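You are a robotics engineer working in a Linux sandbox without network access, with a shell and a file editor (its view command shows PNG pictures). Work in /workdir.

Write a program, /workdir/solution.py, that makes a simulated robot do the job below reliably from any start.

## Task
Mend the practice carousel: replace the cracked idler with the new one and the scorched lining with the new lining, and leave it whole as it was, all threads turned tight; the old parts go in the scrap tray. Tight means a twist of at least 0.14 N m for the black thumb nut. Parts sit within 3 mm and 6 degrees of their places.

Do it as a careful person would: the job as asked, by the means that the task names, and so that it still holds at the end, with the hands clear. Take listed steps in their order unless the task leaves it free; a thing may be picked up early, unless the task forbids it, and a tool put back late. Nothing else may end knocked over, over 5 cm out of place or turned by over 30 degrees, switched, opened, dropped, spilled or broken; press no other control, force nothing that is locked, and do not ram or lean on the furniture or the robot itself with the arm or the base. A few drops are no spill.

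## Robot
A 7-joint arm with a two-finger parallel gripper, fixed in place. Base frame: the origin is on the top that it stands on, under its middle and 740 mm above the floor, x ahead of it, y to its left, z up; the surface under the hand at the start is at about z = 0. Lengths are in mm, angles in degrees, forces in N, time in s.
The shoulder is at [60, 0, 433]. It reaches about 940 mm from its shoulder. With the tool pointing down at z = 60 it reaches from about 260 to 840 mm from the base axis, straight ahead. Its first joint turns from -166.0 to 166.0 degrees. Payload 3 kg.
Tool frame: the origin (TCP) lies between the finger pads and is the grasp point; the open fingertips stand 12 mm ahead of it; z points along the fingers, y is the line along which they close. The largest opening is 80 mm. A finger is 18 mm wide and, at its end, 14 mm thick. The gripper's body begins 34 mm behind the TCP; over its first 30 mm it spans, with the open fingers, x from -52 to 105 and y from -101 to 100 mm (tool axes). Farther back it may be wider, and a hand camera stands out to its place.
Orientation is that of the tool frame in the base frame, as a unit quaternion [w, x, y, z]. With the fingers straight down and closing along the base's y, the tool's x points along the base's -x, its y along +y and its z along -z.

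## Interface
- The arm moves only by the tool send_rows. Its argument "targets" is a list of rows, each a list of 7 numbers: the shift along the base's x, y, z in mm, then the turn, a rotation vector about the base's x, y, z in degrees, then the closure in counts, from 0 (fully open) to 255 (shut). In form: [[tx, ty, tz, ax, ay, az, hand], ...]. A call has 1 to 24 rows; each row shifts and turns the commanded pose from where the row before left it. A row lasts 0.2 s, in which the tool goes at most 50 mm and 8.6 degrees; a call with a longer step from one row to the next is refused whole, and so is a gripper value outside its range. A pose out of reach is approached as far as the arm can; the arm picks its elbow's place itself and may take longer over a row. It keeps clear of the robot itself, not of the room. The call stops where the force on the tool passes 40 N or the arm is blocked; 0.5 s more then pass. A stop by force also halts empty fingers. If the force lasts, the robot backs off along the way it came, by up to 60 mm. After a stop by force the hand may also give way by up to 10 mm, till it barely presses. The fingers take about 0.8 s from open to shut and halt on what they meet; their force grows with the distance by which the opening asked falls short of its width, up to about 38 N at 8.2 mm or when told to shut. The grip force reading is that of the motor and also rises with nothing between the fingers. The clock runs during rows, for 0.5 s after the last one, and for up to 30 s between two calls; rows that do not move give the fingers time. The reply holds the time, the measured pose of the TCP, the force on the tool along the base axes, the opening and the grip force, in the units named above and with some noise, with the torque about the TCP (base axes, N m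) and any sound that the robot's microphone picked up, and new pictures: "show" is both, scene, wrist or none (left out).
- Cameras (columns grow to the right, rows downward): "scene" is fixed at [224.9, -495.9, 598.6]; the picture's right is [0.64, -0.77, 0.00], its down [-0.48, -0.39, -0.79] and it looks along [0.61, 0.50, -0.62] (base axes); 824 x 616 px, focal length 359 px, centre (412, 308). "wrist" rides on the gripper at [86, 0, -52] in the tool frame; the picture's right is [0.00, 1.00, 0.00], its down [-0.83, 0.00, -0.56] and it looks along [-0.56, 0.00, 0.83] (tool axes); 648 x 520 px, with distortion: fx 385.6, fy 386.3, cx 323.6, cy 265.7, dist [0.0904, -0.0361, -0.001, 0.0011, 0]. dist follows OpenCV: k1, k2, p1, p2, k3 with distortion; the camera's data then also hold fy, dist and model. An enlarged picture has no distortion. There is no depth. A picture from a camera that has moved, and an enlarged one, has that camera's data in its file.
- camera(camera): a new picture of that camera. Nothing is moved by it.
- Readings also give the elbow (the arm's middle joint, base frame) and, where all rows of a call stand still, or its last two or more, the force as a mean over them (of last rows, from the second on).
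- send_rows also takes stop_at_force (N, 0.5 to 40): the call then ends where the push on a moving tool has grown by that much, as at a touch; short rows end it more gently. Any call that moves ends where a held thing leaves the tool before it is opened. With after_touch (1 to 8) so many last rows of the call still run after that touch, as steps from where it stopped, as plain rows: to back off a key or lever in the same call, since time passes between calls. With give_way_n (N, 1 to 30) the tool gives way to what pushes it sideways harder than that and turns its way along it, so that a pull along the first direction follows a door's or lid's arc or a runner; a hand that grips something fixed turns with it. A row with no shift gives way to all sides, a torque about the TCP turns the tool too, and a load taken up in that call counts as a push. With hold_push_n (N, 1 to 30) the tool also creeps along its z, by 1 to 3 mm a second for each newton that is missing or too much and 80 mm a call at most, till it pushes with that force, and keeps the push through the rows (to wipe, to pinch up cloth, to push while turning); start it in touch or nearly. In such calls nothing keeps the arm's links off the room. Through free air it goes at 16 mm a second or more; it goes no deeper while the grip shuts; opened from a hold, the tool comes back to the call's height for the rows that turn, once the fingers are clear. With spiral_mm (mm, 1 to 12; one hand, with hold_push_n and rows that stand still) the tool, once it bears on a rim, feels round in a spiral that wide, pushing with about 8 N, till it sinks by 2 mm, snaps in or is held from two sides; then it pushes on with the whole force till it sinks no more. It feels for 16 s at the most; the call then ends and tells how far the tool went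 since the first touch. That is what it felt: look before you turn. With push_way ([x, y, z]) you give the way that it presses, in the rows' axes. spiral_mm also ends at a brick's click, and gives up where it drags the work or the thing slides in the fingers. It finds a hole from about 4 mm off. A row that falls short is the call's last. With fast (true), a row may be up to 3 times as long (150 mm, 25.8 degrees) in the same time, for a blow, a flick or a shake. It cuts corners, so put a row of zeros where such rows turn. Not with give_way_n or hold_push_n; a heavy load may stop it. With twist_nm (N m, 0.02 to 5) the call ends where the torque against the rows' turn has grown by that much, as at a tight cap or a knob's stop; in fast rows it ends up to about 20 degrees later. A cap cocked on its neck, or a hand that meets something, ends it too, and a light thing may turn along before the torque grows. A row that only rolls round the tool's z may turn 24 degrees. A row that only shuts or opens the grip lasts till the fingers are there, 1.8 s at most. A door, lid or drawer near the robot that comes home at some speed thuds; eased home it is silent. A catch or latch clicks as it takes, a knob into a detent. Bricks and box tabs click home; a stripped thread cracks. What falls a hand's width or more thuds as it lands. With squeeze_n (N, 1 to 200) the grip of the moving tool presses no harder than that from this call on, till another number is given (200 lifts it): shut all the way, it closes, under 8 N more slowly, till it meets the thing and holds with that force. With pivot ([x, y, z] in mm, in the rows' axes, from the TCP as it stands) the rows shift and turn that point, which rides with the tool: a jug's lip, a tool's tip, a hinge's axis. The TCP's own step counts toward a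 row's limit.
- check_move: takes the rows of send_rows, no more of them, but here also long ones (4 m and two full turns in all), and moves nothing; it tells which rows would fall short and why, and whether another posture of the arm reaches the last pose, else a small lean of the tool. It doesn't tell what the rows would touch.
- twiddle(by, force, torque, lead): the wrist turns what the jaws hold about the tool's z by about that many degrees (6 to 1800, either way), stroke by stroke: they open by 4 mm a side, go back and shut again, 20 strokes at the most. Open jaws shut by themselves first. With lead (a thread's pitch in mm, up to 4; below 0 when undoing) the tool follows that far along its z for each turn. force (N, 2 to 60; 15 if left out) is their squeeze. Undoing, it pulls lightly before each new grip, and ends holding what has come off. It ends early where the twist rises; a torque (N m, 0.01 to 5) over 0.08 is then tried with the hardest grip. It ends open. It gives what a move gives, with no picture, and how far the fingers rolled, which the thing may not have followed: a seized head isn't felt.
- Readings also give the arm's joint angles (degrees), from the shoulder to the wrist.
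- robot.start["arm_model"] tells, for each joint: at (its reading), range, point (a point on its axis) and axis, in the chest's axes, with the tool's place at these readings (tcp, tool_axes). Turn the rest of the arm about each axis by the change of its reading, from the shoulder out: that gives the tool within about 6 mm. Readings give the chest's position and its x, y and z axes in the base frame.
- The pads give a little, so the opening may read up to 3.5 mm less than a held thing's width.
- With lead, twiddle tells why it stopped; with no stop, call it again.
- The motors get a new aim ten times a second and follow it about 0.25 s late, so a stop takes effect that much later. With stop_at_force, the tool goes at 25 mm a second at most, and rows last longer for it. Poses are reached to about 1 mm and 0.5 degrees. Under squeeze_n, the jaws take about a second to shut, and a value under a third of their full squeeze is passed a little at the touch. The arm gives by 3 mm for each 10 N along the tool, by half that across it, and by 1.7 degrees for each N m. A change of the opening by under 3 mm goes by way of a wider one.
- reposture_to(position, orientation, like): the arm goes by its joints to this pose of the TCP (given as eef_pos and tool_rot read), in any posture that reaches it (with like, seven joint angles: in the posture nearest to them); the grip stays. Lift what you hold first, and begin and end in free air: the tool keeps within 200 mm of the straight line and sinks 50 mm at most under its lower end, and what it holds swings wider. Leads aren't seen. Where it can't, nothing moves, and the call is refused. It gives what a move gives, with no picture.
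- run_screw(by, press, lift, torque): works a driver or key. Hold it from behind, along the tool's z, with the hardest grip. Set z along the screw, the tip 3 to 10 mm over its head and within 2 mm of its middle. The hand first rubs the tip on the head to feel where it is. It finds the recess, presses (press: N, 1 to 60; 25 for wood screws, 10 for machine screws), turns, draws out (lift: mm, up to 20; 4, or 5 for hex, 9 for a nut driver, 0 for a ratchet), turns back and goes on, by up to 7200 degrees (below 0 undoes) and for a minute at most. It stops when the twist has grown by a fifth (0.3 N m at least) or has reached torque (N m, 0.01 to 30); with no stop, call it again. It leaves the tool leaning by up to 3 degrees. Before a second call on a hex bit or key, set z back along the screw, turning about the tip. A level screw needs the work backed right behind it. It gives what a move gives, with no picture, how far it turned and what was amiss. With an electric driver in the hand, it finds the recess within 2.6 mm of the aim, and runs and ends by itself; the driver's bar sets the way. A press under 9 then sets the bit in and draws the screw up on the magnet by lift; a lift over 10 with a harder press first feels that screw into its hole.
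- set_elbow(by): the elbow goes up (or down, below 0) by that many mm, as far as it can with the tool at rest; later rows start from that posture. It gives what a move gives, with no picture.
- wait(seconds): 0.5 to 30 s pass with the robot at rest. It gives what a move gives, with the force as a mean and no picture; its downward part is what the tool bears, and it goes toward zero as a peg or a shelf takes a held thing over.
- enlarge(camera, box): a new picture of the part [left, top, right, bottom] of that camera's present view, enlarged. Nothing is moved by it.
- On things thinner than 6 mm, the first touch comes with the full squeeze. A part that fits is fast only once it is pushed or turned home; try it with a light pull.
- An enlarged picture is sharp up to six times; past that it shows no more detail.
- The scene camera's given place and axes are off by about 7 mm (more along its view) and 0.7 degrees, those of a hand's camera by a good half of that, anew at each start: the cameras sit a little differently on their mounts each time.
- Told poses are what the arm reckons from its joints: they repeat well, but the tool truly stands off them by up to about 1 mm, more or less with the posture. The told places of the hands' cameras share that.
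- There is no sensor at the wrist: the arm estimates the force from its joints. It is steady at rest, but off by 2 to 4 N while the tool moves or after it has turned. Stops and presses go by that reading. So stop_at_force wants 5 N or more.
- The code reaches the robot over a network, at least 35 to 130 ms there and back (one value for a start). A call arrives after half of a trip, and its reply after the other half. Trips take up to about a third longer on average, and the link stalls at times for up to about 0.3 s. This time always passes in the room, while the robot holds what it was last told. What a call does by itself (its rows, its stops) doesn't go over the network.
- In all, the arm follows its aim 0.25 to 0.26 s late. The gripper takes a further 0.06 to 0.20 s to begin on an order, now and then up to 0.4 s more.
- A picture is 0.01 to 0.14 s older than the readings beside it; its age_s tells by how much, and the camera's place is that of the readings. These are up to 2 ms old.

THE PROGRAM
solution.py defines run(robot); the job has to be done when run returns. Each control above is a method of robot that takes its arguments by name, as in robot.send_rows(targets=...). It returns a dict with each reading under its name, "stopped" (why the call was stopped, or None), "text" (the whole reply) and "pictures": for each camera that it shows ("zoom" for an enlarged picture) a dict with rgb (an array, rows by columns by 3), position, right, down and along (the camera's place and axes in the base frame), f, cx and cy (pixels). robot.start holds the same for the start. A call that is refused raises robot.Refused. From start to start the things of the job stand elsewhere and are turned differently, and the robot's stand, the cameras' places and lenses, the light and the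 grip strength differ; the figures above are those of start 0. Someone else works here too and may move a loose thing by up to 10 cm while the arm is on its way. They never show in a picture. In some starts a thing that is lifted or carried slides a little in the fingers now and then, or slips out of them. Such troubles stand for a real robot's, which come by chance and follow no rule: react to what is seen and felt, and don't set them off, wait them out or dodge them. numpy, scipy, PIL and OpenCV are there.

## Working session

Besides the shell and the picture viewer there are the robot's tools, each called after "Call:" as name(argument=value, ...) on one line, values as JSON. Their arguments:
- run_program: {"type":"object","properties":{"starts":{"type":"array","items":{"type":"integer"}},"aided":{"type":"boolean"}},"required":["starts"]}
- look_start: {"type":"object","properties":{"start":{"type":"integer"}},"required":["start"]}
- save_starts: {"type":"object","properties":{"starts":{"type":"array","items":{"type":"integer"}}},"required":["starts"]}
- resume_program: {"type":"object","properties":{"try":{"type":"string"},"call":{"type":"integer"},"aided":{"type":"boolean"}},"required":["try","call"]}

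Start 0 reads:
t: 0.0
eef_pos: [406.4, -98.3, 373.7]
tool_rot: [-0.001, 0.0, 1.0, 0.0]
force: [0.0, 0.0, 0.0]
torque: [0.0, 0.0, 0.0]
width: 80.0
finger_force: 0.0
joint angles: [-12.3, -29.3, -3.6, 156.7, -2.2, 52.7, -14.1]
elbow: [-22.0, 12.9, 749.0]
chest position: [-0.1, -0.0, 433.0]
chest axes: [[1.0, 0.0004, 0.0], [-0.0004, 1.0, 0.0], [0.0, 0.0, 1.0]]
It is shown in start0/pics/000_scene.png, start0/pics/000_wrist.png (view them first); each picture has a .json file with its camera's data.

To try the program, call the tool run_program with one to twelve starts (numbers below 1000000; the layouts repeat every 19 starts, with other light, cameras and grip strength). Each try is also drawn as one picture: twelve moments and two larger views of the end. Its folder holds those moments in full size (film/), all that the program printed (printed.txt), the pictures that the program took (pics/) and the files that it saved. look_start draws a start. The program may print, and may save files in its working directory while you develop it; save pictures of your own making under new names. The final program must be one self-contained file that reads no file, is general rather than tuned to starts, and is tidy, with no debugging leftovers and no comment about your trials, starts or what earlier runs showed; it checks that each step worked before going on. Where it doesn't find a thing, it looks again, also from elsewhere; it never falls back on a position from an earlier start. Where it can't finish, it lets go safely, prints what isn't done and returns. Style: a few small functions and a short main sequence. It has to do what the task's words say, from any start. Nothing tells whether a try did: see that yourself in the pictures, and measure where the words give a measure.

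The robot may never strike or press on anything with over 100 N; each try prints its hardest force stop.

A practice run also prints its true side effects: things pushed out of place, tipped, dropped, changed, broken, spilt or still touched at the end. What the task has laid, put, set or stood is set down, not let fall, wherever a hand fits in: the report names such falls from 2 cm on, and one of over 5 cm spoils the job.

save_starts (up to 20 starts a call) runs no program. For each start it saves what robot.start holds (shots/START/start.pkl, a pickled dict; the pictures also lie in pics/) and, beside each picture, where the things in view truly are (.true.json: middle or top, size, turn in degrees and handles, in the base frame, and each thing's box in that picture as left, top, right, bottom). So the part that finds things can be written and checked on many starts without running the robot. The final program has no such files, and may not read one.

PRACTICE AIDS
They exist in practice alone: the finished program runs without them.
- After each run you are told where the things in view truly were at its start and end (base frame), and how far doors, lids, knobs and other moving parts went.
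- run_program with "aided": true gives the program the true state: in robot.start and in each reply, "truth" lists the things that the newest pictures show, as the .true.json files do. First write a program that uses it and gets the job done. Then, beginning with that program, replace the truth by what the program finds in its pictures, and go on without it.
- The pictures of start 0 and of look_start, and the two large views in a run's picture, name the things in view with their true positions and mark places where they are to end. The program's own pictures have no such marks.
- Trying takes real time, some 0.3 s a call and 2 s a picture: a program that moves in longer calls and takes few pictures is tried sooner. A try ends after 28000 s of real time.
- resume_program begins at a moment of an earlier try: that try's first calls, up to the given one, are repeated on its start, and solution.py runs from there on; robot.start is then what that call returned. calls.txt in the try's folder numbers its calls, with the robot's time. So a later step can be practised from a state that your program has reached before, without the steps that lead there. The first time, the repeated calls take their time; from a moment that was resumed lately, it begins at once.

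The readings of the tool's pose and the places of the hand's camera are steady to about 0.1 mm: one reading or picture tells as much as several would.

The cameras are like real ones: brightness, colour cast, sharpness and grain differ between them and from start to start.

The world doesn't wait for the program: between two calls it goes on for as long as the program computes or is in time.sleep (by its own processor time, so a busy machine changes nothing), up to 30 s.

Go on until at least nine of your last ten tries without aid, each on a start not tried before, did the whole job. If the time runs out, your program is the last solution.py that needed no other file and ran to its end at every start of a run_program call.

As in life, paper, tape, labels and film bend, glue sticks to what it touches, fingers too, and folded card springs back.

```bash
cd /workdir; ls -laR . | head -50; cat start0/pics/*.json; nproc; python3 -c "import cv2, scipy, numpy; print(cv2.__version__, scipy.__version__, numpy.__version__)"; pip list 2>/dev/null
```

```text
.:
total 16
drwxr-xr-x  4 agent agent 4096 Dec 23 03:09 .
drwxr-xr-x 22 root  root  4096 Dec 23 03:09 ..
drwxr-xr-x  2 agent agent 4096 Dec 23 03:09 pics
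drwxr-xr-x  3 agent agent 4096 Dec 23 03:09 start0

./pics:
total 8
drwxr-xr-x 2 agent agent 4096 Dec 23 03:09 .
drwxr-xr-x 4 agent agent 4096 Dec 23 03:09 ..

./start0:
total 12
drwxr-xr-x 3 agent agent 4096 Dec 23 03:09 .
drwxr-xr-x 4 agent agent 4096 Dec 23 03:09 ..
drwxr-xr-x 2 agent agent 4096 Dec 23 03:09 pics

./start0/pics:
total 1244
drwxr-xr-x 2 agent agent   4096 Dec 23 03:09 .
drwxr-xr-x 3 agent agent   4096 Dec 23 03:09 ..
-rw-r--r-- 1 agent agent    196 Jan  1  1970 000_scene.json
-rw-r--r-- 1 agent agent 773113 Jan  1  1970 000_scene.png
-rw-r--r-- 1 agent agent    269 Jan  1  1970 000_wrist.json
-rw-r--r-- 1 agent agent 479359 Jan  1  1970 000_wrist.png
{"position": [224.9, -495.9, 598.6], "right": [0.6377, -0.7703, 0.0], "down": [-0.4756, -0.3937, -0.7866], "along": [0.6059, 0.5016, -0.6175], "f": 359.2, "cx": 412.0, "cy": 308.0, "age_s": 0.038}{"position": [319.1, -97.5, 426.0], "right": [0.0004, 1.0, 0.0013], "down": [0.8289, -0.001, 0.5594], "along": [0.5594, 0.0008, -0.8289], "f": 385.6, "cx": 323.6, "cy": 265.7, "fy": 386.3, "dist": [0.0904, -0.0361, -0.001, 0.0011, 0], "model": "radial", "age_s": 0.029}2
4.12.0 1.16.1 2.3.5
```

View /workdir/start0/pics/000_scene.png

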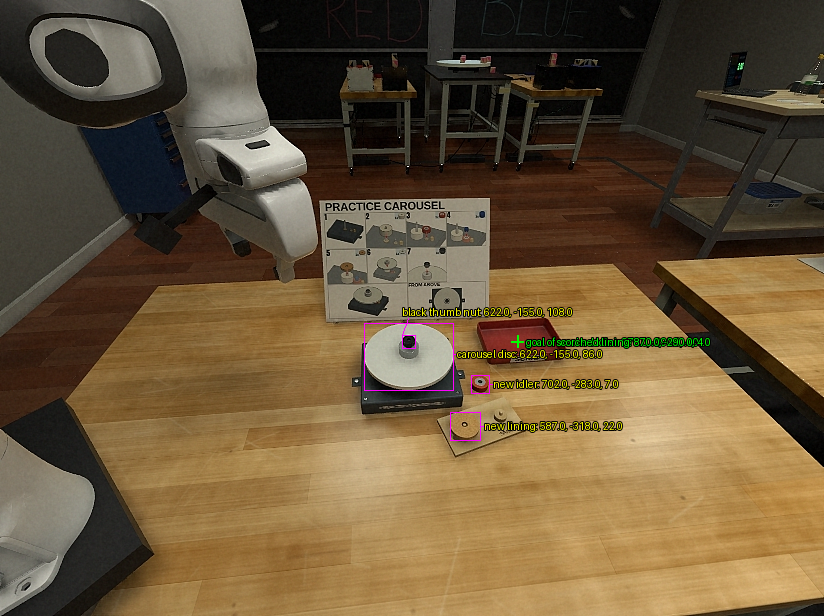

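View /workdir/start0/pics/000_wrist.png

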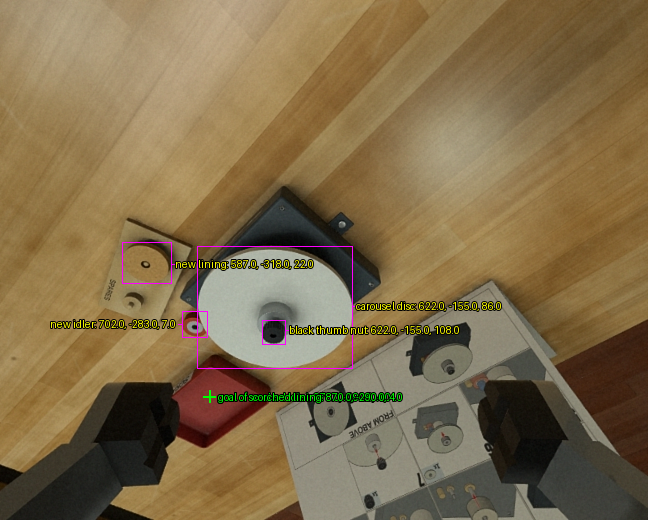

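Call:
save_starts(starts=[0,1,2,3,4,5,6,7,8,9,10,11,12,13,14,15,16,17,18])

```text
shots/0: start.pkl, pics/000_scene.true.json, pics/000_wrist.true.json
shots/1: start.pkl, pics/000_scene.true.json, pics/000_wrist.true.json
shots/2: start.pkl, pics/000_scene.true.json, pics/000_wrist.true.json
shots/3: start.pkl, pics/000_scene.true.json, pics/000_wrist.true.json
shots/4: start.pkl, pics/000_scene.true.json, pics/000_wrist.true.json
shots/5: start.pkl, pics/000_scene.true.json, pics/000_wrist.true.json
shots/6: start.pkl, pics/000_scene.true.json, pics/000_wrist.true.json
shots/7: start.pkl, pics/000_scene.true.json, pics/000_wrist.true.json
shots/8: start.pkl, pics/000_scene.true.json, pics/000_wrist.true.json
shots/9: start.pkl, pics/000_scene.true.json, pics/000_wrist.true.json
shots/10: start.pkl, pics/000_scene.true.json, pics/000_wrist.true.json
shots/11: start.pkl, pics/000_scene.true.json, pics/000_wrist.true.json
shots/12: start.pkl, pics/000_scene.true.json, pics/000_wrist.true.json
shots/13: start.pkl, pics/000_scene.true.json, pics/000_wrist.true.json
shots/14: start.pkl, pics/000_scene.true.json, pics/000_wrist.true.json
shots/15: start.pkl, pics/000_scene.true.json, pics/000_wrist.true.json
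shots/16: start.pkl, pics/000_scene.true.json, pics/000_wrist.true.json
shots/17: start.pkl, pics/000_scene.true.json, pics/000_wrist.true.json
shots/18: start.pkl, pics/000_scene.true.json, pics/000_wrist.true.json
```

```bash
cd /workdir; cat > solution.py <<'E'
import numpy as np
from PIL import Image
def run(robot):
    s=robot.start
    for k,v in s.items():
        if k!='pictures': print(k,v)
    for i,box in enumerate([[315,190,495,325],[320,205,410,285],[400,205,490,285],[320,245,410,325],[400,245,490,325],[345,315,475,420],[430,365,530,460]]):
        r=robot.enlarge(camera='scene',box=box)
        p=r['pictures']['zoom']
        print({k:v for k,v in p.items() if k!='rgb'},p['rgb'].shape)
    print(r)
E
```

```text
(no output)
```

Call:
run_program(starts=[0], aided=true)

```text
start 0: the program ran to its end; ended at 1 s after 7 calls; force stops 0; side effects: none; picture: runs/002_start0/film.png
truly, at the start (base frame, mm): new idler middle [702.0, -283.0, 7.0], turned 14.0 degrees; new lining middle [587.0, -318.0, 22.0], turned -30.0 degrees; carousel disc middle [622.0, -155.0, 86.0], turned -45.0 degrees; black thumb nut middle [622.0, -155.0, 108.0], turned -45.0 degrees; scrap tray top [870.0, -290.0, 4.0], turned -45.0 degrees
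truly, at the end (base frame, mm): new idler middle [702.0, -283.0, 7.0], turned 14.0 degrees; new lining middle [587.0, -318.0, 22.0], turned -30.0 degrees; carousel disc middle [622.0, -155.0, 86.0], turned -45.0 degrees; black thumb nut middle [622.0, -155.0, 108.0], turned -45.0 degrees; scrap tray top [870.0, -290.0, 4.0], turned -45.0 degrees
down': array([-0.4756, -0.3937, -0.7866]), 'along': array([ 0.6059,  0.5016, -0.6175]), 'f': 2107.3, 'cx': 423.7, 'cy': -41.1, 'age_s': 0.02} (616, 824, 3)
{'position': array([ 224.9, -495.9,  598.6]), 'right': array([ 0.6377, -0.7703,  0.    ]), 'down': array([-0.4756, -0.3937, -0.7866]), 'along': array([ 0.6059,  0.5016, -0.6175]), 'f': 2329.1, 'cx': -28.9, 'cy': -369.6, 'age_s': 0.019} (616, 824, 3)
{'stopped': None, 'text': '6.48 times; it has an f, cx and cy of its own', '6.48 times; it has an f, cx and cy of its own': '', 'truth': [{'name': 'new idler', 'centre': [702.0, -283.0, 7.0], 'size': [36.0, 36.0, 14.0], 'yaw': 14.0, 'tilt': 0, 'foot_top_z': [0.0, 14.0]}, {'name': 'new lining', 'centre': [587.0, -318.0, 22.0], 'size': [54.0, 54.0, 8.0], 'yaw': -30.0, 'tilt': 0, 'foot_top_z': [18.0, 26.0]}, {'name': 'carousel disc', 'centre': [622.0, -155.0, 86.0], 'size': [180.0, 180.0, 26.0], 'yaw': -45.0, 'tilt': 0, 'foot_top_z': [73.0, 99.0]}, {'name': 'black thumb nut', 'centre': [622.0, -155.0, 108.0], 'size': [24.0, 24.0, 16.0], 'yaw': -45.0, 'tilt': 0, 'foot_top_z': [100.0, 116.0]}, {'name': 'scrap tray', 'top': [870.0, -290.0, 4.0], 'size': [174.0, 114.0], 'yaw': -45.0}], 'pictures': {'zoom': {'position': array([ 224.9, -495.9,  598.6]), 'right': array([ 0.6377, -0.7703,  0.    ]), 'down': array([-0.4756, -0.3937, -0.7866]), 'along': array([ 0.6059,  0.5016, -0.6175]), 'f': 2329.1, 'cx': -28.9, 'cy': -369.6, 'age_s': 0.019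, 'rgb': array([[[183, 187, 167],
        [188, 189, 172],
        [188, 191, 172],
        ...,
        [136, 107,  59],
        [137, 105,  61],
        [136, 101,  59]],

       [[182, 186, 166],
        [181, 181, 165],
        [183, 184, 166],
        ...,
        [125,  97,  51],
        [127,  98,  54],
        [130, 100,  58]],

       [[182, 185, 167],
        [182, 184, 167],
        [187, 187, 171],
        ...,
        [125,  97,  53],
        [125,  96,  54],
        [130, 100,  60]],

       ...,

       [[192, 159, 105],
        [192, 156, 105],
        [193, 159, 106],
        ...,
        [189, 152,  94],
        [190, 152,  93],
        [187, 152,  94]],

       [[187, 156, 101],
        [189, 156, 102],
        [193, 160, 105],
        ...,
        [188, 151,  92],
        [192, 152,  93],
        [188, 150,  90]],

       [[185, 151,  96],
        [189, 154, 100],
        [192, 158, 106],
        ...,
        [189, 151,  91],
        [189, 154,  94],
        [189, 151,  91]]], shape=(616, 824, 3), dtype=uint8)}}}
```

```bash
cd /workdir; ls -R runs | head -50; head -c 5000 runs/002_start0/printed.txt; for i in $(seq 0 18); do echo == $i; cat shots/$i/pics/000_scene.true.json | tr -d '\n '; echo; done | cut -c1-900
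```

```text
runs:
002_start0

runs/002_start0:
calls.txt
film
film.png
pics
printed.txt
solution.py

runs/002_start0/film:
00_0s.png
01_0s.png
02_0s.png
03_0s.png
04_0s.png
05_0s.png
06_1s.png
07_1s.png
08_1s.png
09_1s.png
10_1s.png
11_1s.png

runs/002_start0/pics:
000_scene.json
000_scene.png
000_wrist.json
000_wrist.png
001_zoom.json
001_zoom.png
002_zoom.json
002_zoom.png
003_zoom.json
003_zoom.png
004_zoom.json
004_zoom.png
005_zoom.json
005_zoom.png
006_zoom.json
006_zoom.png
007_zoom.json
007_zoom.png
stopped None
text t: 0.0
eef_pos: [406.4, -98.3, 373.7]
tool_rot: [-0.001, 0.0, 1.0, 0.0]
force: [0.0, 0.0, 0.0]
torque: [0.0, 0.0, 0.0]
width: 80.0
finger_force: 0.0
joint angles: [-12.3, -29.3, -3.6, 156.7, -2.2, 52.7, -14.1]
elbow: [-22.0, 12.9, 749.0]
chest position: [-0.1, -0.0, 433.0]
chest axes: [[1.0, 0.0004, 0.0], [-0.0004, 1.0, 0.0], [0.0, 0.0, 1.0]]
t 0.0
eef_pos [406.4, -98.3, 373.7]
tool_rot [-0.001, 0.0, 1.0, 0.0]
force [0.0, 0.0, 0.0]
torque [0.0, 0.0, 0.0]
width 80.0
finger_force 0.0
joint angles [-12.3, -29.3, -3.6, 156.7, -2.2, 52.7, -14.1]
elbow [-22.0, 12.9, 749.0]
chest position [-0.1, -0.0, 433.0]
chest axes [[1.0, 0.0004, 0.0], [-0.0004, 1.0, 0.0], [0.0, 0.0, 1.0]]
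truth [{'name': 'new idler', 'centre': [702.0, -283.0, 7.0], 'size': [36.0, 36.0, 14.0], 'yaw': 14.0, 'tilt': 0, 'foot_top_z': [0.0, 14.0]}, {'name': 'new lining', 'centre': [587.0, -318.0, 22.0], 'size': [54.0, 54.0, 8.0], 'yaw': -30.0, 'tilt': 0, 'foot_top_z': [18.0, 26.0]}, {'name': 'carousel disc', 'centre': [622.0, -155.0, 86.0], 'size': [180.0, 180.0, 26.0], 'yaw': -45.0, 'tilt': 0, 'foot_top_z': [73.0, 99.0]}, {'name': 'black thumb nut', 'centre': [622.0, -155.0, 108.0], 'size': [24.0, 24.0, 16.0], 'yaw': -45.0, 'tilt': 0, 'foot_top_z': [100.0, 116.0]}, {'name': 'scrap tray', 'top': [870.0, -290.0, 4.0], 'size': [174.0, 114.0], 'yaw': -45.0}]
arm_model {'at': [-12.33, -29.31, -3.59, 156.72, -2.21, 52.69, -14.06], 'range': [[-164.0, 164.0], [-99.0, 99.0], [-164.0, 164.0], [6.0, 174.0], [-164.0, 164.0], [-33.0, 179.0], [-209.0, 119.0]], 'point': [[60.0, 0.0, 0.0], [60.0, 0.0, 0.0], [-91.1, 33.0, 275.6], [-22.1, 12.7, 315.9], [321.4, -77.0, 147.9], [321.4, -77.0, 147.9], [406.5, -98.4, 40.7]], 'axis': [[0.0, 0.0, 1.0], [0.2136, 0.9769, 0.0], [-0.4783, 0.1046, 0.872], [0.2664, 0.9634, 0.0306], [0.7701, -0.1937, -0.6079], [0.2439, 0.9698, 0.0], [-0.0021, 0.0006, -1.0]], 'slides': [False, False, False, False, False, False, False], 'tcp': [406.3, -98.4, -59.3], 'tool_axes': [[-1.0, 0.0009, 0.0021], [0.0009, 1.0, 0.0006], [-0.0021, 0.0006, -1.0]]}
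{'position': array([ 224.9, -495.9,  598.6]), 'right': array([ 0.6377, -0.7703,  0.    ]), 'down': array([-0.4756, -0.3937, -0.7866]), 'along': array([ 0.6059,  0.5016, -0.6175]), 'f': 1639.0, 'cx': 443.9, 'cy': 538.4, 'age_s': 0.018} (616, 824, 3)
{'position': array([ 224.9, -495.9,  598.6]), 'right': array([ 0.6377, -0.7703,  0.    ]), 'down': array([-0.4756, -0.3937, -0.7866]), 'along': array([ 0.6059,  0.5016, -0.6175]), 'f': 2765.8, 'cx': 773.9, 'cy': 793.1, 'age_s': 0.018} (616, 824, 3)
{'position': array([ 224.9, -495.9,  598.6]), 'right': array([ 0.6377, -0.7703,  0.    ]), 'down': array([-0.4756, -0.3937, -0.7866]), 'along': array([ 0.6059,  0.5016, -0.6175]), 'f': 2765.8, 'cx': 157.9, 'cy': 793.1, 'age_s': 0.041} (616, 824, 3)
{'position': array([ 224.9, -495.9,  598.6]), 'right': array([ 0.6377, -0.7703,  0.    ]), 'down': array([-0.4756, -0.3937, -0.7866]), 'along': array([ 0.6059,  0.5016, -0.6175]), 'f': 2765.8, 'cx': 773.9, 'cy': 485.1, 'age_s': 0.03} (616, 824, 3)
{'position': array([ 224.9, -495.9,  598.6]), 'right': array([ 0.6377, -0.7703,  0.    ]), 'down': array([-0.4756, -0.3937, -0.7866]), 'along': array([ 0.6059,  0.5016, -0.6175]), 'f': 2765.8, 'cx': 157.9, 'cy': 485.1, 'age_s': 0.03} (616, 824, 3)
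{'position': array([ 224.9, -495.9,  598.6]), 'right': array([ 0.6377, -0.7703,  0.    ]), 'down': array([-0.4756, -0.3937, -0.7866]), 'along': array([ 0.6059,  0.5016, -0.6175]), 'f': 2107.3, 'cx': 423.7, 'cy': -41.1, 'age_s': 0.02} (616, 824, 3)
{'position': array([ 224.9, -495.9,  598.6]), 'right': array([ 0.6377, -0.7703,  0.    ]), 'down': array([-0.4756, -0.3937, -0.7866]), 'along': array([ 0.6059,  0.5016, -0.6175]), 'f': 2329.1, 'cx': -28.9, 'cy': -369.6, 'age_s': 0.019} (616, 824, 3)
{'stopped': None, 'text': '6.48 times; it has an f, cx and cy of its own', '6.48 times; it has an f, cx and cy of its own': '', 'truth': [{'name': 'new idler', 'centre': [702.0, -283.0, 7.0], 'size': [36.0, 36.0, 14.0], 'yaw': 14.0, 'tilt': 0, 'foot_top_z': [0.0, 14.0]}, {'name': 'new lining', 'centre': [587.0, -318.0, 22.0], 'size': [54.0, 54.0, 8.0], 'yaw': -30.0, 'tilt': 0, 'foot_top_z': [18.0, 26.0]}, {'name': 'carousel disc', 'centre': [622.0, -155.0, 86.0], 'size': [180.0, 180.0, 26.0], 'yaw': -45.0, 'tilt': 0, 'foot_top_z': [73.0, 99.0]}, {'name': 'black thumb nut', 'centre': [622.0, -155.0, 108.0], 'size': [24.0, 24.0, 16.0], 'yaw': -45.0, 'tilt': 0, 'foot_top_z': [100.0, 116.0]}, {'name': 'scrap tray', 'top': [870.0, -290.0, 4.0], 'size': [174.0, 114.0], 'yaw': -45.0}], 'pictures': {'zoom': {'position': array([ 224.9, -495.9,  598.6]), 'right': array([ 0.6377, -0.7703,  0.    ]), 'down': array([-0.4756, -0.3937, -0.7866]), 'along': array([ 0.6059,  0.5016, -0.6175]), 'f': 2329.1, 'cx': -28.9, 'cy': -369.6, 'age_s': 0.019, 'rgb': array([[[183, 187, 167],
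        [188, 189, 172],
        [188, 191, 172],
        ...,
        [136, 107,  59],
        [137, 105,  61],
 == 0
{"time_s":0.0,"things":[{"name":"newidler","centre":[702.0,-283.0,7.0],"size":[36.0,36.0,14.0],"yaw":14.0,"tilt":0,"foot_top_z":[0.0,14.0],"box":[471,375,489,393]},{"name":"newlining","centre":[587.0,-318.0,22.0],"size":[54.0,54.0,8.0],"yaw":-30.0,"tilt":0,"foot_top_z":[18.0,26.0],"box":[450,412,480,440]},{"name":"carouseldisc","centre":[622.0,-155.0,86.0],"size":[180.0,180.0,26.0],"yaw":-45.0,"tilt":0,"foot_top_z":[73.0,99.0],"box":[364,323,453,390]},{"name":"blackthumbnut","centre":[622.0,-155.0,108.0],"size":[24.0,24.0,16.0],"yaw":-45.0,"tilt":0,"foot_top_z":[100.0,116.0],"box":[402,335,415,348]},{"name":"scraptray","top":[870.0,-290.0,4.0],"size":[174.0,114.0],"yaw":-45.0}]}
== 1
{"time_s":0.0,"things":[{"name":"newidler","centre":[537.0,106.0,7.0],"size":[36.0,36.0,14.0],"yaw":-77.0,"tilt":0,"foot_top_z":[0.0,14.0],"box":[535,439,553,457]},{"name":"newlining","centre":[684.0,54.0,22.0],"size":[54.0,54.0,8.0],"yaw":7.0,"tilt":0,"foot_top_z":[18.0,26.0],"box":[490,391,511,407]},{"name":"carouseldisc","centre":[400.0,130.0,86.0],"size":[180.0,180.0,26.0],"yaw":0.0,"tilt":0,"foot_top_z":[73.0,99.0],"box":[564,434,681,532]},{"name":"blackthumbnut","centre":[400.0,130.0,108.0],"size":[24.0,24.0,16.0],"yaw":0.0,"tilt":0,"foot_top_z":[100.0,116.0],"box":[614,456,632,473]},{"name":"scraptray","top":[670.0,210.0,4.0],"size":[174.0,114.0],"yaw":0.0},{"name":"leaflet","centre":[400.0,403.0,133.0],"size":[420.0,193.0,265.0],"yaw":-5.0,"tilt":0,"foot_top_z":[0.0,265.0],"box":[399,432,610,616]},{"name":"scraptray","centre":[670.0,210.0,15.0],"size":[180.0,120.0,30.0],"yaw":0.0
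== 2
{"time_s":0.0,"things":[{"name":"newidler","centre":[872.0,162.0,7.0],"size":[36.0,36.0,14.0],"yaw":-148.0,"tilt":0,"foot_top_z":[0.0,14.0],"box":[729,477,754,497]},{"name":"newlining","centre":[703.0,95.0,22.0],"size":[54.0,54.0,8.0],"yaw":20.0,"tilt":0,"foot_top_z":[18.0,26.0],"box":[643,462,672,487]},{"name":"carouseldisc","centre":[500.0,180.0,86.0],"size":[180.0,180.0,26.0],"yaw":0.0,"tilt":0,"foot_top_z":[73.0,99.0],"box":[536,371,612,429]},{"name":"blackthumbnut","centre":[500.0,180.0,108.0],"size":[24.0,24.0,16.0],"yaw":0.0,"tilt":0,"foot_top_z":[100.0,116.0],"box":[570,384,582,395]},{"name":"scraptray","top":[770.0,260.0,4.0],"size":[174.0,114.0],"yaw":0.0},{"name":"leaflet","centre":[440.0,410.0,133.0],"size":[420.0,193.0,265.0],"yaw":-2.0,"tilt":0,"foot_top_z":[0.0,265.0],"box":[484,264,664,403]}]}
== 3
{"time_s":0.0,"things":[{"name":"newidler","centre":[619.0,153.0,12.0],"size":[36.0,36.0,14.0],"yaw":72.0,"tilt":19,"foot_top_z":[-2.0,27.0],"box":[347,242,364,259]},{"name":"newlining","centre":[524.0,74.0,22.0],"size":[54.0,54.0,8.0],"yaw":16.0,"tilt":0,"foot_top_z":[18.0,26.0],"box":[394,217,419,240]},{"name":"carouseldisc","centre":[350.0,230.0,86.0],"size":[180.0,180.0,26.0],"yaw":0.0,"tilt":0,"foot_top_z":[73.0,99.0],"box":[425,259,520,349]},{"name":"blackthumbnut","centre":[350.0,230.0,108.0],"size":[24.0,24.0,16.0],"yaw":0.0,"tilt":0,"foot_top_z":[100.0,116.0],"box":[468,289,482,304]},{"name":"scraptray","top":[620.0,310.0,4.0],"size":[174.0,114.0],"yaw":0.0},{"name":"leaflet","centre":[380.0,504.0,133.0],"size":[420.0,193.0,265.0],"yaw":4.0,"tilt":0,"foot_top_z":[0.0,265.0],"box":[246,372,596,535]}]}
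== 4
{"time_s":0.0,"things":[{"name":"newidler","centre":[732.0,162.0,12.0],"size":[36.0,36.0,14.0],"yaw":-121.0,"tilt":18,"foot_top_z":[-2.0,26.0],"box":[164,388,184,407]},{"name":"newlining","centre":[611.0,201.0,22.0],"size":[54.0,54.0,8.0],"yaw":-3.0,"tilt":0,"foot_top_z":[18.0,26.0],"box":[220,375,248,401]},{"name":"carouseldisc","centre":[450.0,330.0,86.0],"size":[180.0,180.0,26.0],"yaw":0.0,"tilt":0,"foot_top_z":[73.0,99.0],"box":[273,355,370,449]},{"name":"blackthumbnut","centre":[450.0,330.0,108.0],"size":[24.0,24.0,16.0],"yaw":0.0,"tilt":0,"foot_top_z":[100.0,116.0],"box":[311,384,326,400]},{"name":"scraptray","top":[720.0,410.0,4.0],"size":[174.0,114.0],"yaw":0.0}]}
== 5
{"time_s":0.0,"things":[{"name":"newidler","centre":[805.0,141.0,7.0],"size":[36.0,36.0,14.0],"yaw":-107.0,"tilt":0,"foot_top_z":[0.0,14.0],"box":[267,327,285,343]},{"name":"newlining","centre":[683.0,194.0,22.0],"size":[54.0,54.0,8.0],"yaw":-18.0,"tilt":0,"foot_top_z":[18.0,26.0],"box":[304,345,331,367]},{"name":"carouseldisc","centre":[500.0,280.0,86.0],"size":[180.0,180.0,26.0],"yaw":0.0,"tilt":0,"foot_top_z":[73.0,99.0],"box":[341,347,444,435]},{"name":"blackthumbnut","centre":[500.0,280.0,108.0],"size":[24.0,24.0,16.0],"yaw":0.0,"tilt":0,"foot_top_z":[100.0,116.0],"box":[385,367,400,383]},{"name":"scraptray","top":[770.0,360.0,4.0],"size":[174.0,114.0],"yaw":0.0}]}
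== 6
{"time_s":0.0,"things":[{"name":"newidler","centre":[766.0,203.0,14.0],"size":[36.0,36.0,14.0],"yaw":-3.0,"tilt":24,"foot_top_z":[-1.0,28.0],"box":[262,401,282,420]},{"name":"newlining","centre":[660.0,180.0,22.0],"size":[54.0,54.0,8.0],"yaw":-12.0,"tilt":0,"foot_top_z":[18.0,26.0],"box":[311,397,340,424]},{"name":"carouseldisc","centre":[400.0,230.0,86.0],"size":[180.0,180.0,26.0],"yaw":0.0,"tilt":0,"foot_top_z":[73.0,99.0],"box":[400,407,509,517]},{"name":"blackthumbnut","centre":[400.0,230.0,108.0],"size":[24.0,24.0,16.0],"yaw":0.0,"tilt":0,"foot_top_z":[100.0,116.0],"box":[448,440,464,458]},{"name":"scraptray","top":[670.0,310.0,4.0],"size":[174.0,114.0],"yaw":0.0}]}
== 7
{"time_s":0.0,"things":[{"name":"newidler","centre":[777.0,183.0,7.0],"size":[36.0,36.0,14.0],"yaw":38.0,"tilt":0,"foot_top_z":[0.0,14.0],"box":[337,374,352,388]},{"name":"newlining","centre":[593.0,179.0,22.0],"size":[54.0,54.0,8.0],"yaw":-8.0,"tilt":0,"foot_top_z":[18.0,26.0],"box":[398,389,420,409]},{"name":"carouseldisc","centre":[400.0,280.0,86.0],"size":[180.0,180.0,26.0],"yaw":0.0,"tilt":0,"foot_top_z":[73.0,99.0],"box":[434,411,525,499]},{"name":"blackthumbnut","centre":[400.0,280.0,108.0],"size":[24.0,24.0,16.0],"yaw":0.0,"tilt":0,"foot_top_z":[100.0,116.0],"box":[474,435,488,450]},{"name":"scraptray","top":[629.0,337.0,4.0],"size":[174.0,114.0],"yaw":-179.0},{"name":"sparesboard","centre":[631.0,174.0,13.0],"size":[150.0,80.0,25.0],"yaw":-8.0,"tilt":0,"foot_top_z":[0.0,25.0],"box":[364,374,429,422]}]}
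== 8
{"time_s":0.0,"things":[{"name":"newidler","centre":[811.0,204.0,14.0],"size":[36.0,36.0,14.0],"yaw":-178.0,"tilt":25,"foot_top_z":[-2.0,30.0],"box":[296,345,316,364]},{"name":"newlining","centre":[704.0,155.0,22.0],"size":[54.0,54.0,8.0],"yaw":25.0,"tilt":0,"foot_top_z":[18.0,26.0],"box":[351,340,379,362]},{"name":"carouseldisc","centre":[450.0,280.0,86.0],"size":[180.0,180.0,26.0],"yaw":0.0,"tilt":0,"foot_top_z":[73.0,99.0],"box":[415,380,539,490]},{"name":"blackthumbnut","centre":[450.0,280.0,108.0],"size":[24.0,24.0,16.0],"yaw":0.0,"tilt":0,"foot_top_z":[100.0,116.0],"box":[470,406,488,425]},{"name":"scraptray","top":[720.0,360.0,4.0],"size":[174.0,114.0],"yaw":0.0}]}
== 9
{"time_s":0.0,"things":[{"name":"newidler","centre":[800.0,126.0,14.0],"size":[36.0,36.0,14.0],"yaw":-154.0,"tilt":24,"foot_top_z":[-1.0,28.0],"box":[225,302,240,312]},{"name":"newlining","centre":[714.0,146.0,22.0],"size":[54.0,54.0,8.0],"yaw":17.0,"tilt":0,"foot_top_z":[18.0,26.0],"box":[247,305,267,321]},{"name":"carouseldisc","centre":[550.0,280.0,86.0],"size":[180.0,180.0,26.0],"yaw":0.0,"tilt":0,"foot_top_z":[73.0,99.0],"box":[254,317,329,381]},{"name":"blackthumbnut","centre":[550.0,280.0,108.0],"size":[24.0,24.0,16.0],"yaw":0.0,"tilt":0,"foot_top_z":[100.0,116.0],"box":[282,334,294,346]},{"name":"scraptray","top":[820.0,360.0,4.0],"size":[174.0,114.0],"yaw":0.0}]}
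== 10
{"time_s":0.0,"things":[{"name":"newidler","centre":[697.0,73.0,7.0],"size":[36.0,36.0,14.0],"yaw":172.0,"tilt":0,"foot_top_z":[0.0,14.0],"box":[264,330,282,345]},{"name":"newlining","centre":[682.0,182.0,22.0],"size":[54.0,54.0,8.0],"yaw":2.0,"tilt":0,"foot_top_z":[18.0,26.0],"box":[251,359,279,383]},{"name":"carouseldisc","centre":[400.0,230.0,86.0],"size":[180.0,180.0,26.0],"yaw":0.0,"tilt":0,"foot_top_z":[73.0,99.0],"box":[354,331,450,411]},{"name":"blackthumbnut","centre":[400.0,230.0,108.0],"size":[24.0,24.0,16.0],"yaw":0.0,"tilt":0,"foot_top_z":[100.0,116.0],"box":[395,348,409,363]},{"name":"scraptray","top":[670.0,310.0,4.0],"size":[174.0,114.0],"yaw":0.0},{"name":"leaflet","centre":[392.0,521.0,133.0],"size":[420.0,193.0,265.0],"yaw":3.0,"tilt":0,"foot_top_z":[0.0,265.0],"box":[146,477,673,616]}]}
== 11
{"time_s":0.0,"things":[{"name":"newidler","centre":[493.0,155.0,7.0],"size":[36.0,36.0,14.0],"yaw":178.0,"tilt":0,"foot_top_z":[0.0,14.0],"box":[458,373,475,390]},{"name":"newlining","centre":[585.0,175.0,22.0],"size":[54.0,54.0,8.0],"yaw":5.0,"tilt":0,"foot_top_z":[18.0,26.0],"box":[412,358,437,381]},{"name":"carouseldisc","centre":[400.0,280.0,86.0],"size":[180.0,180.0,26.0],"yaw":0.0,"tilt":0,"foot_top_z":[73.0,99.0],"box":[445,388,549,486]},{"name":"blackthumbnut","centre":[400.0,280.0,108.0],"size":[24.0,24.0,16.0],"yaw":0.0,"tilt":0,"foot_top_z":[100.0,116.0],"box":[491,416,507,432]},{"name":"scraptray","top":[670.0,360.0,4.0],"size":[174.0,114.0],"yaw":0.0}]}
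== 12
{"time_s":0.0,"things":[{"name":"newidler","centre":[752.0,50.0,7.0],"size":[36.0,36.0,14.0],"yaw":-115.0,"tilt":0,"foot_top_z":[0.0,14.0],"box":[343,351,357,363]},{"name":"newlining","centre":[556.0,62.0,22.0],"size":[54.0,54.0,8.0],"yaw":-8.0,"tilt":0,"foot_top_z":[18.0,26.0],"box":[399,371,421,388]},{"name":"carouseldisc","centre":[400.0,180.0,86.0],"size":[180.0,180.0,26.0],"yaw":0.0,"tilt":0,"foot_top_z":[73.0,99.0],"box":[402,386,497,461]},{"name":"blackthumbnut","centre":[400.0,180.0,108.0],"size":[24.0,24.0,16.0],"yaw":0.0,"tilt":0,"foot_top_z":[100.0,116.0],"box":[443,400,457,414]},{"name":"scraptray","top":[670.0,260.0,4.0],"size":[174.0,114.0],"yaw":0.0}]}
== 13
{"time_s":0.0,"things":[{"name":"newidler","centre":[673.0,100.0,13.0],"size":[36.0,36.0,14.0],"yaw":117.0,"tilt":19,"foot_top_z":[-1.0,26.0],"box":[524,355,542,373]},{"name":"newlining","centre":[603.0,31.0,22.0],"size":[54.0,54.0,8.0],"yaw":15.0,"tilt":0,"foot_top_z":[18.0,26.0],"box":[567,355,595,376]},{"name":"carouseldisc","centre":[450.0,180.0,86.0],"size":[180.0,180.0,26.0],"yaw":0.0,"tilt":0,"foot_top_z":[73.0,99.0],"box":[566,394,694,502]},{"name":"blackthumbnut","centre":[450.0,180.0,108.0],"size":[24.0,24.0,16.0],"yaw":0.0,"tilt":0,"foot_top_z":[100.0,116.0],"box":[624,420,645,439]},{"name":"scraptray","top":[720.0,260.0,4.0],"size":[174.0,114.0],"yaw":0.0},{"name":"sparesboard","centre":[640.0,41.0,13.0],"size":[150.0,80.0,25.0],"yaw":15.0,"tilt":0,"foot_top_z":[0.0,25.0],"box":[521,338,602,392]},{"name":"scraptray","centre":[720.0,260.0,15.0],"size":[180.0,120.0,30.0],"yaw":
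== 14
{"time_s":0.0,"things":[{"name":"newidler","centre":[567.0,47.0,7.0],"size":[36.0,36.0,14.0],"yaw":-53.0,"tilt":0,"foot_top_z":[0.0,14.0],"box":[251,353,267,369]},{"name":"newlining","centre":[728.0,92.0,22.0],"size":[54.0,54.0,8.0],"yaw":28.0,"tilt":0,"foot_top_z":[18.0,26.0],"box":[181,398,208,423]},{"name":"carouseldisc","centre":[500.0,180.0,86.0],"size":[180.0,180.0,26.0],"yaw":0.0,"tilt":0,"foot_top_z":[73.0,99.0],"box":[254,344,338,425]},{"name":"blackthumbnut","centre":[500.0,180.0,108.0],"size":[24.0,24.0,16.0],"yaw":0.0,"tilt":0,"foot_top_z":[100.0,116.0],"box":[285,371,298,384]},{"name":"scraptray","top":[770.0,260.0,4.0],"size":[174.0,114.0],"yaw":0.0}]}
== 15
{"time_s":0.0,"things":[{"name":"newidler","centre":[593.0,276.0,7.0],"size":[36.0,36.0,14.0],"yaw":139.0,"tilt":0,"foot_top_z":[0.0,14.0],"box":[510,504,532,528]},{"name":"newlining","centre":[735.0,240.0,22.0],"size":[54.0,54.0,8.0],"yaw":21.0,"tilt":0,"foot_top_z":[18.0,26.0],"box":[589,525,622,560]},{"name":"carouseldisc","centre":[450.0,330.0,86.0],"size":[180.0,180.0,26.0],"yaw":0.0,"tilt":0,"foot_top_z":[73.0,99.0],"box":[392,438,500,555]},{"name":"blackthumbnut","centre":[450.0,330.0,108.0],"size":[24.0,24.0,16.0],"yaw":0.0,"tilt":0,"foot_top_z":[100.0,116.0],"box":[439,491,455,510]},{"name":"scraptray","top":[720.0,410.0,4.0],"size":[174.0,114.0],"yaw":0.0},{"name":"leaflet","centre":[373.0,603.0,133.0],"size":[420.0,193.0,265.0],"yaw":4.0,"tilt":0,"foot_top_z":[0.0,265.0],"box":[241,264,547,393]}]}
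== 16
{"time_s":0.0,"things":[{"name":"newidler","centre":[677.0,222.0,12.0],"size":[36.0,36.0,14.0],"yaw":101.0,"tilt":19,"foot_top_z":[-1.0,26.0],"box":[208,400,232,422]},{"name":"newlining","centre":[641.0,148.0,22.0],"size":[54.0,54.0,8.0],"yaw":28.0,"tilt":0,"foot_top_z":[18.0,26.0],"box":[230,360,261,385]},{"name":"carouseldisc","centre":[450.0,280.0,86.0],"size":[180.0,180.0,26.0],"yaw":0.0,"tilt":0,"foot_top_z":[73.0,99.0],"box":[288,355,400,454]},{"name":"blackthumbnut","centre":[450.0,280.0,108.0],"size":[24.0,24.0,16.0],"yaw":0.0,"tilt":0,"foot_top_z":[100.0,116.0],"box":[334,379,351,396]},{"name":"scraptray","top":[720.0,360.0,4.0],"size":[174.0,114.0],"yaw":0.0},{"name":"sparesboard","centre":[675.0,165.0,13.0],"size":[150.0,80.0,25.0],"yaw":28.0,"tilt":0,"foot_top_z":[0.0,25.0],"box":[182,356,275,426]}]}
== 17
{"time_s":0.0,"things":[{"name":"newidler","centre":[656.0,156.0,7.0],"size":[36.0,36.0,14.0],"yaw":-67.0,"tilt":0,"foot_top_z":[0.0,14.0],"box":[299,400,317,416]},{"name":"newlining","centre":[783.0,158.0,22.0],"size":[54.0,54.0,8.0],"yaw":11.0,"tilt":0,"foot_top_z":[18.0,26.0],"box":[234,389,262,411]},{"name":"carouseldisc","centre":[550.0,280.0,86.0],"size":[180.0,180.0,26.0],"yaw":0.0,"tilt":0,"foot_top_z":[73.0,99.0],"box":[282,400,391,496]},{"name":"blackthumbnut","centre":[550.0,280.0,108.0],"size":[24.0,24.0,16.0],"yaw":0.0,"tilt":0,"foot_top_z":[100.0,116.0],"box":[327,422,343,439]},{"name":"scraptray","top":[778.0,335.0,4.0],"size":[174.0,114.0],"yaw":-4.0},{"name":"leaflet","centre":[448.0,522.0,133.0],"size":[420.0,193.0,265.0],"yaw":1.0,"tilt":0,"foot_top_z":[0.0,265.0],"box":[89,554,575,616]}]}
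== 18
{"time_s":0.0,"things":[{"name":"newidler","centre":[779.0,139.0,7.0],"size":[36.0,36.0,14.0],"yaw":50.0,"tilt":0,"foot_top_z":[0.0,14.0],"box":[287,332,302,346]},{"name":"newlining","centre":[622.0,222.0,22.0],"size":[54.0,54.0,8.0],"yaw":-3.0,"tilt":0,"foot_top_z":[18.0,26.0],"box":[332,360,355,381]},{"name":"carouseldisc","centre":[450.0,280.0,86.0],"size":[180.0,180.0,26.0],"yaw":0.0,"tilt":0,"foot_top_z":[73.0,99.0],"box":[368,354,453,432]},{"name":"blackthumbnut","centre":[450.0,280.0,108.0],"size":[24.0,24.0,16.0],"yaw":0.0,"tilt":0,"foot_top_z":[100.0,116.0],"box":[404,376,416,389]},{"name":"scraptray","top":[720.0,360.0,4.0],"size":[174.0,114.0],"yaw":0.0},{"name":"leaflet","centre":[345.0,515.0,133.0],"size":[420.0,193.0,265.0],"yaw":0.0,"tilt":0,"foot_top_z":[0.0,265.0],"box":[293,461,649,616]}]}
```

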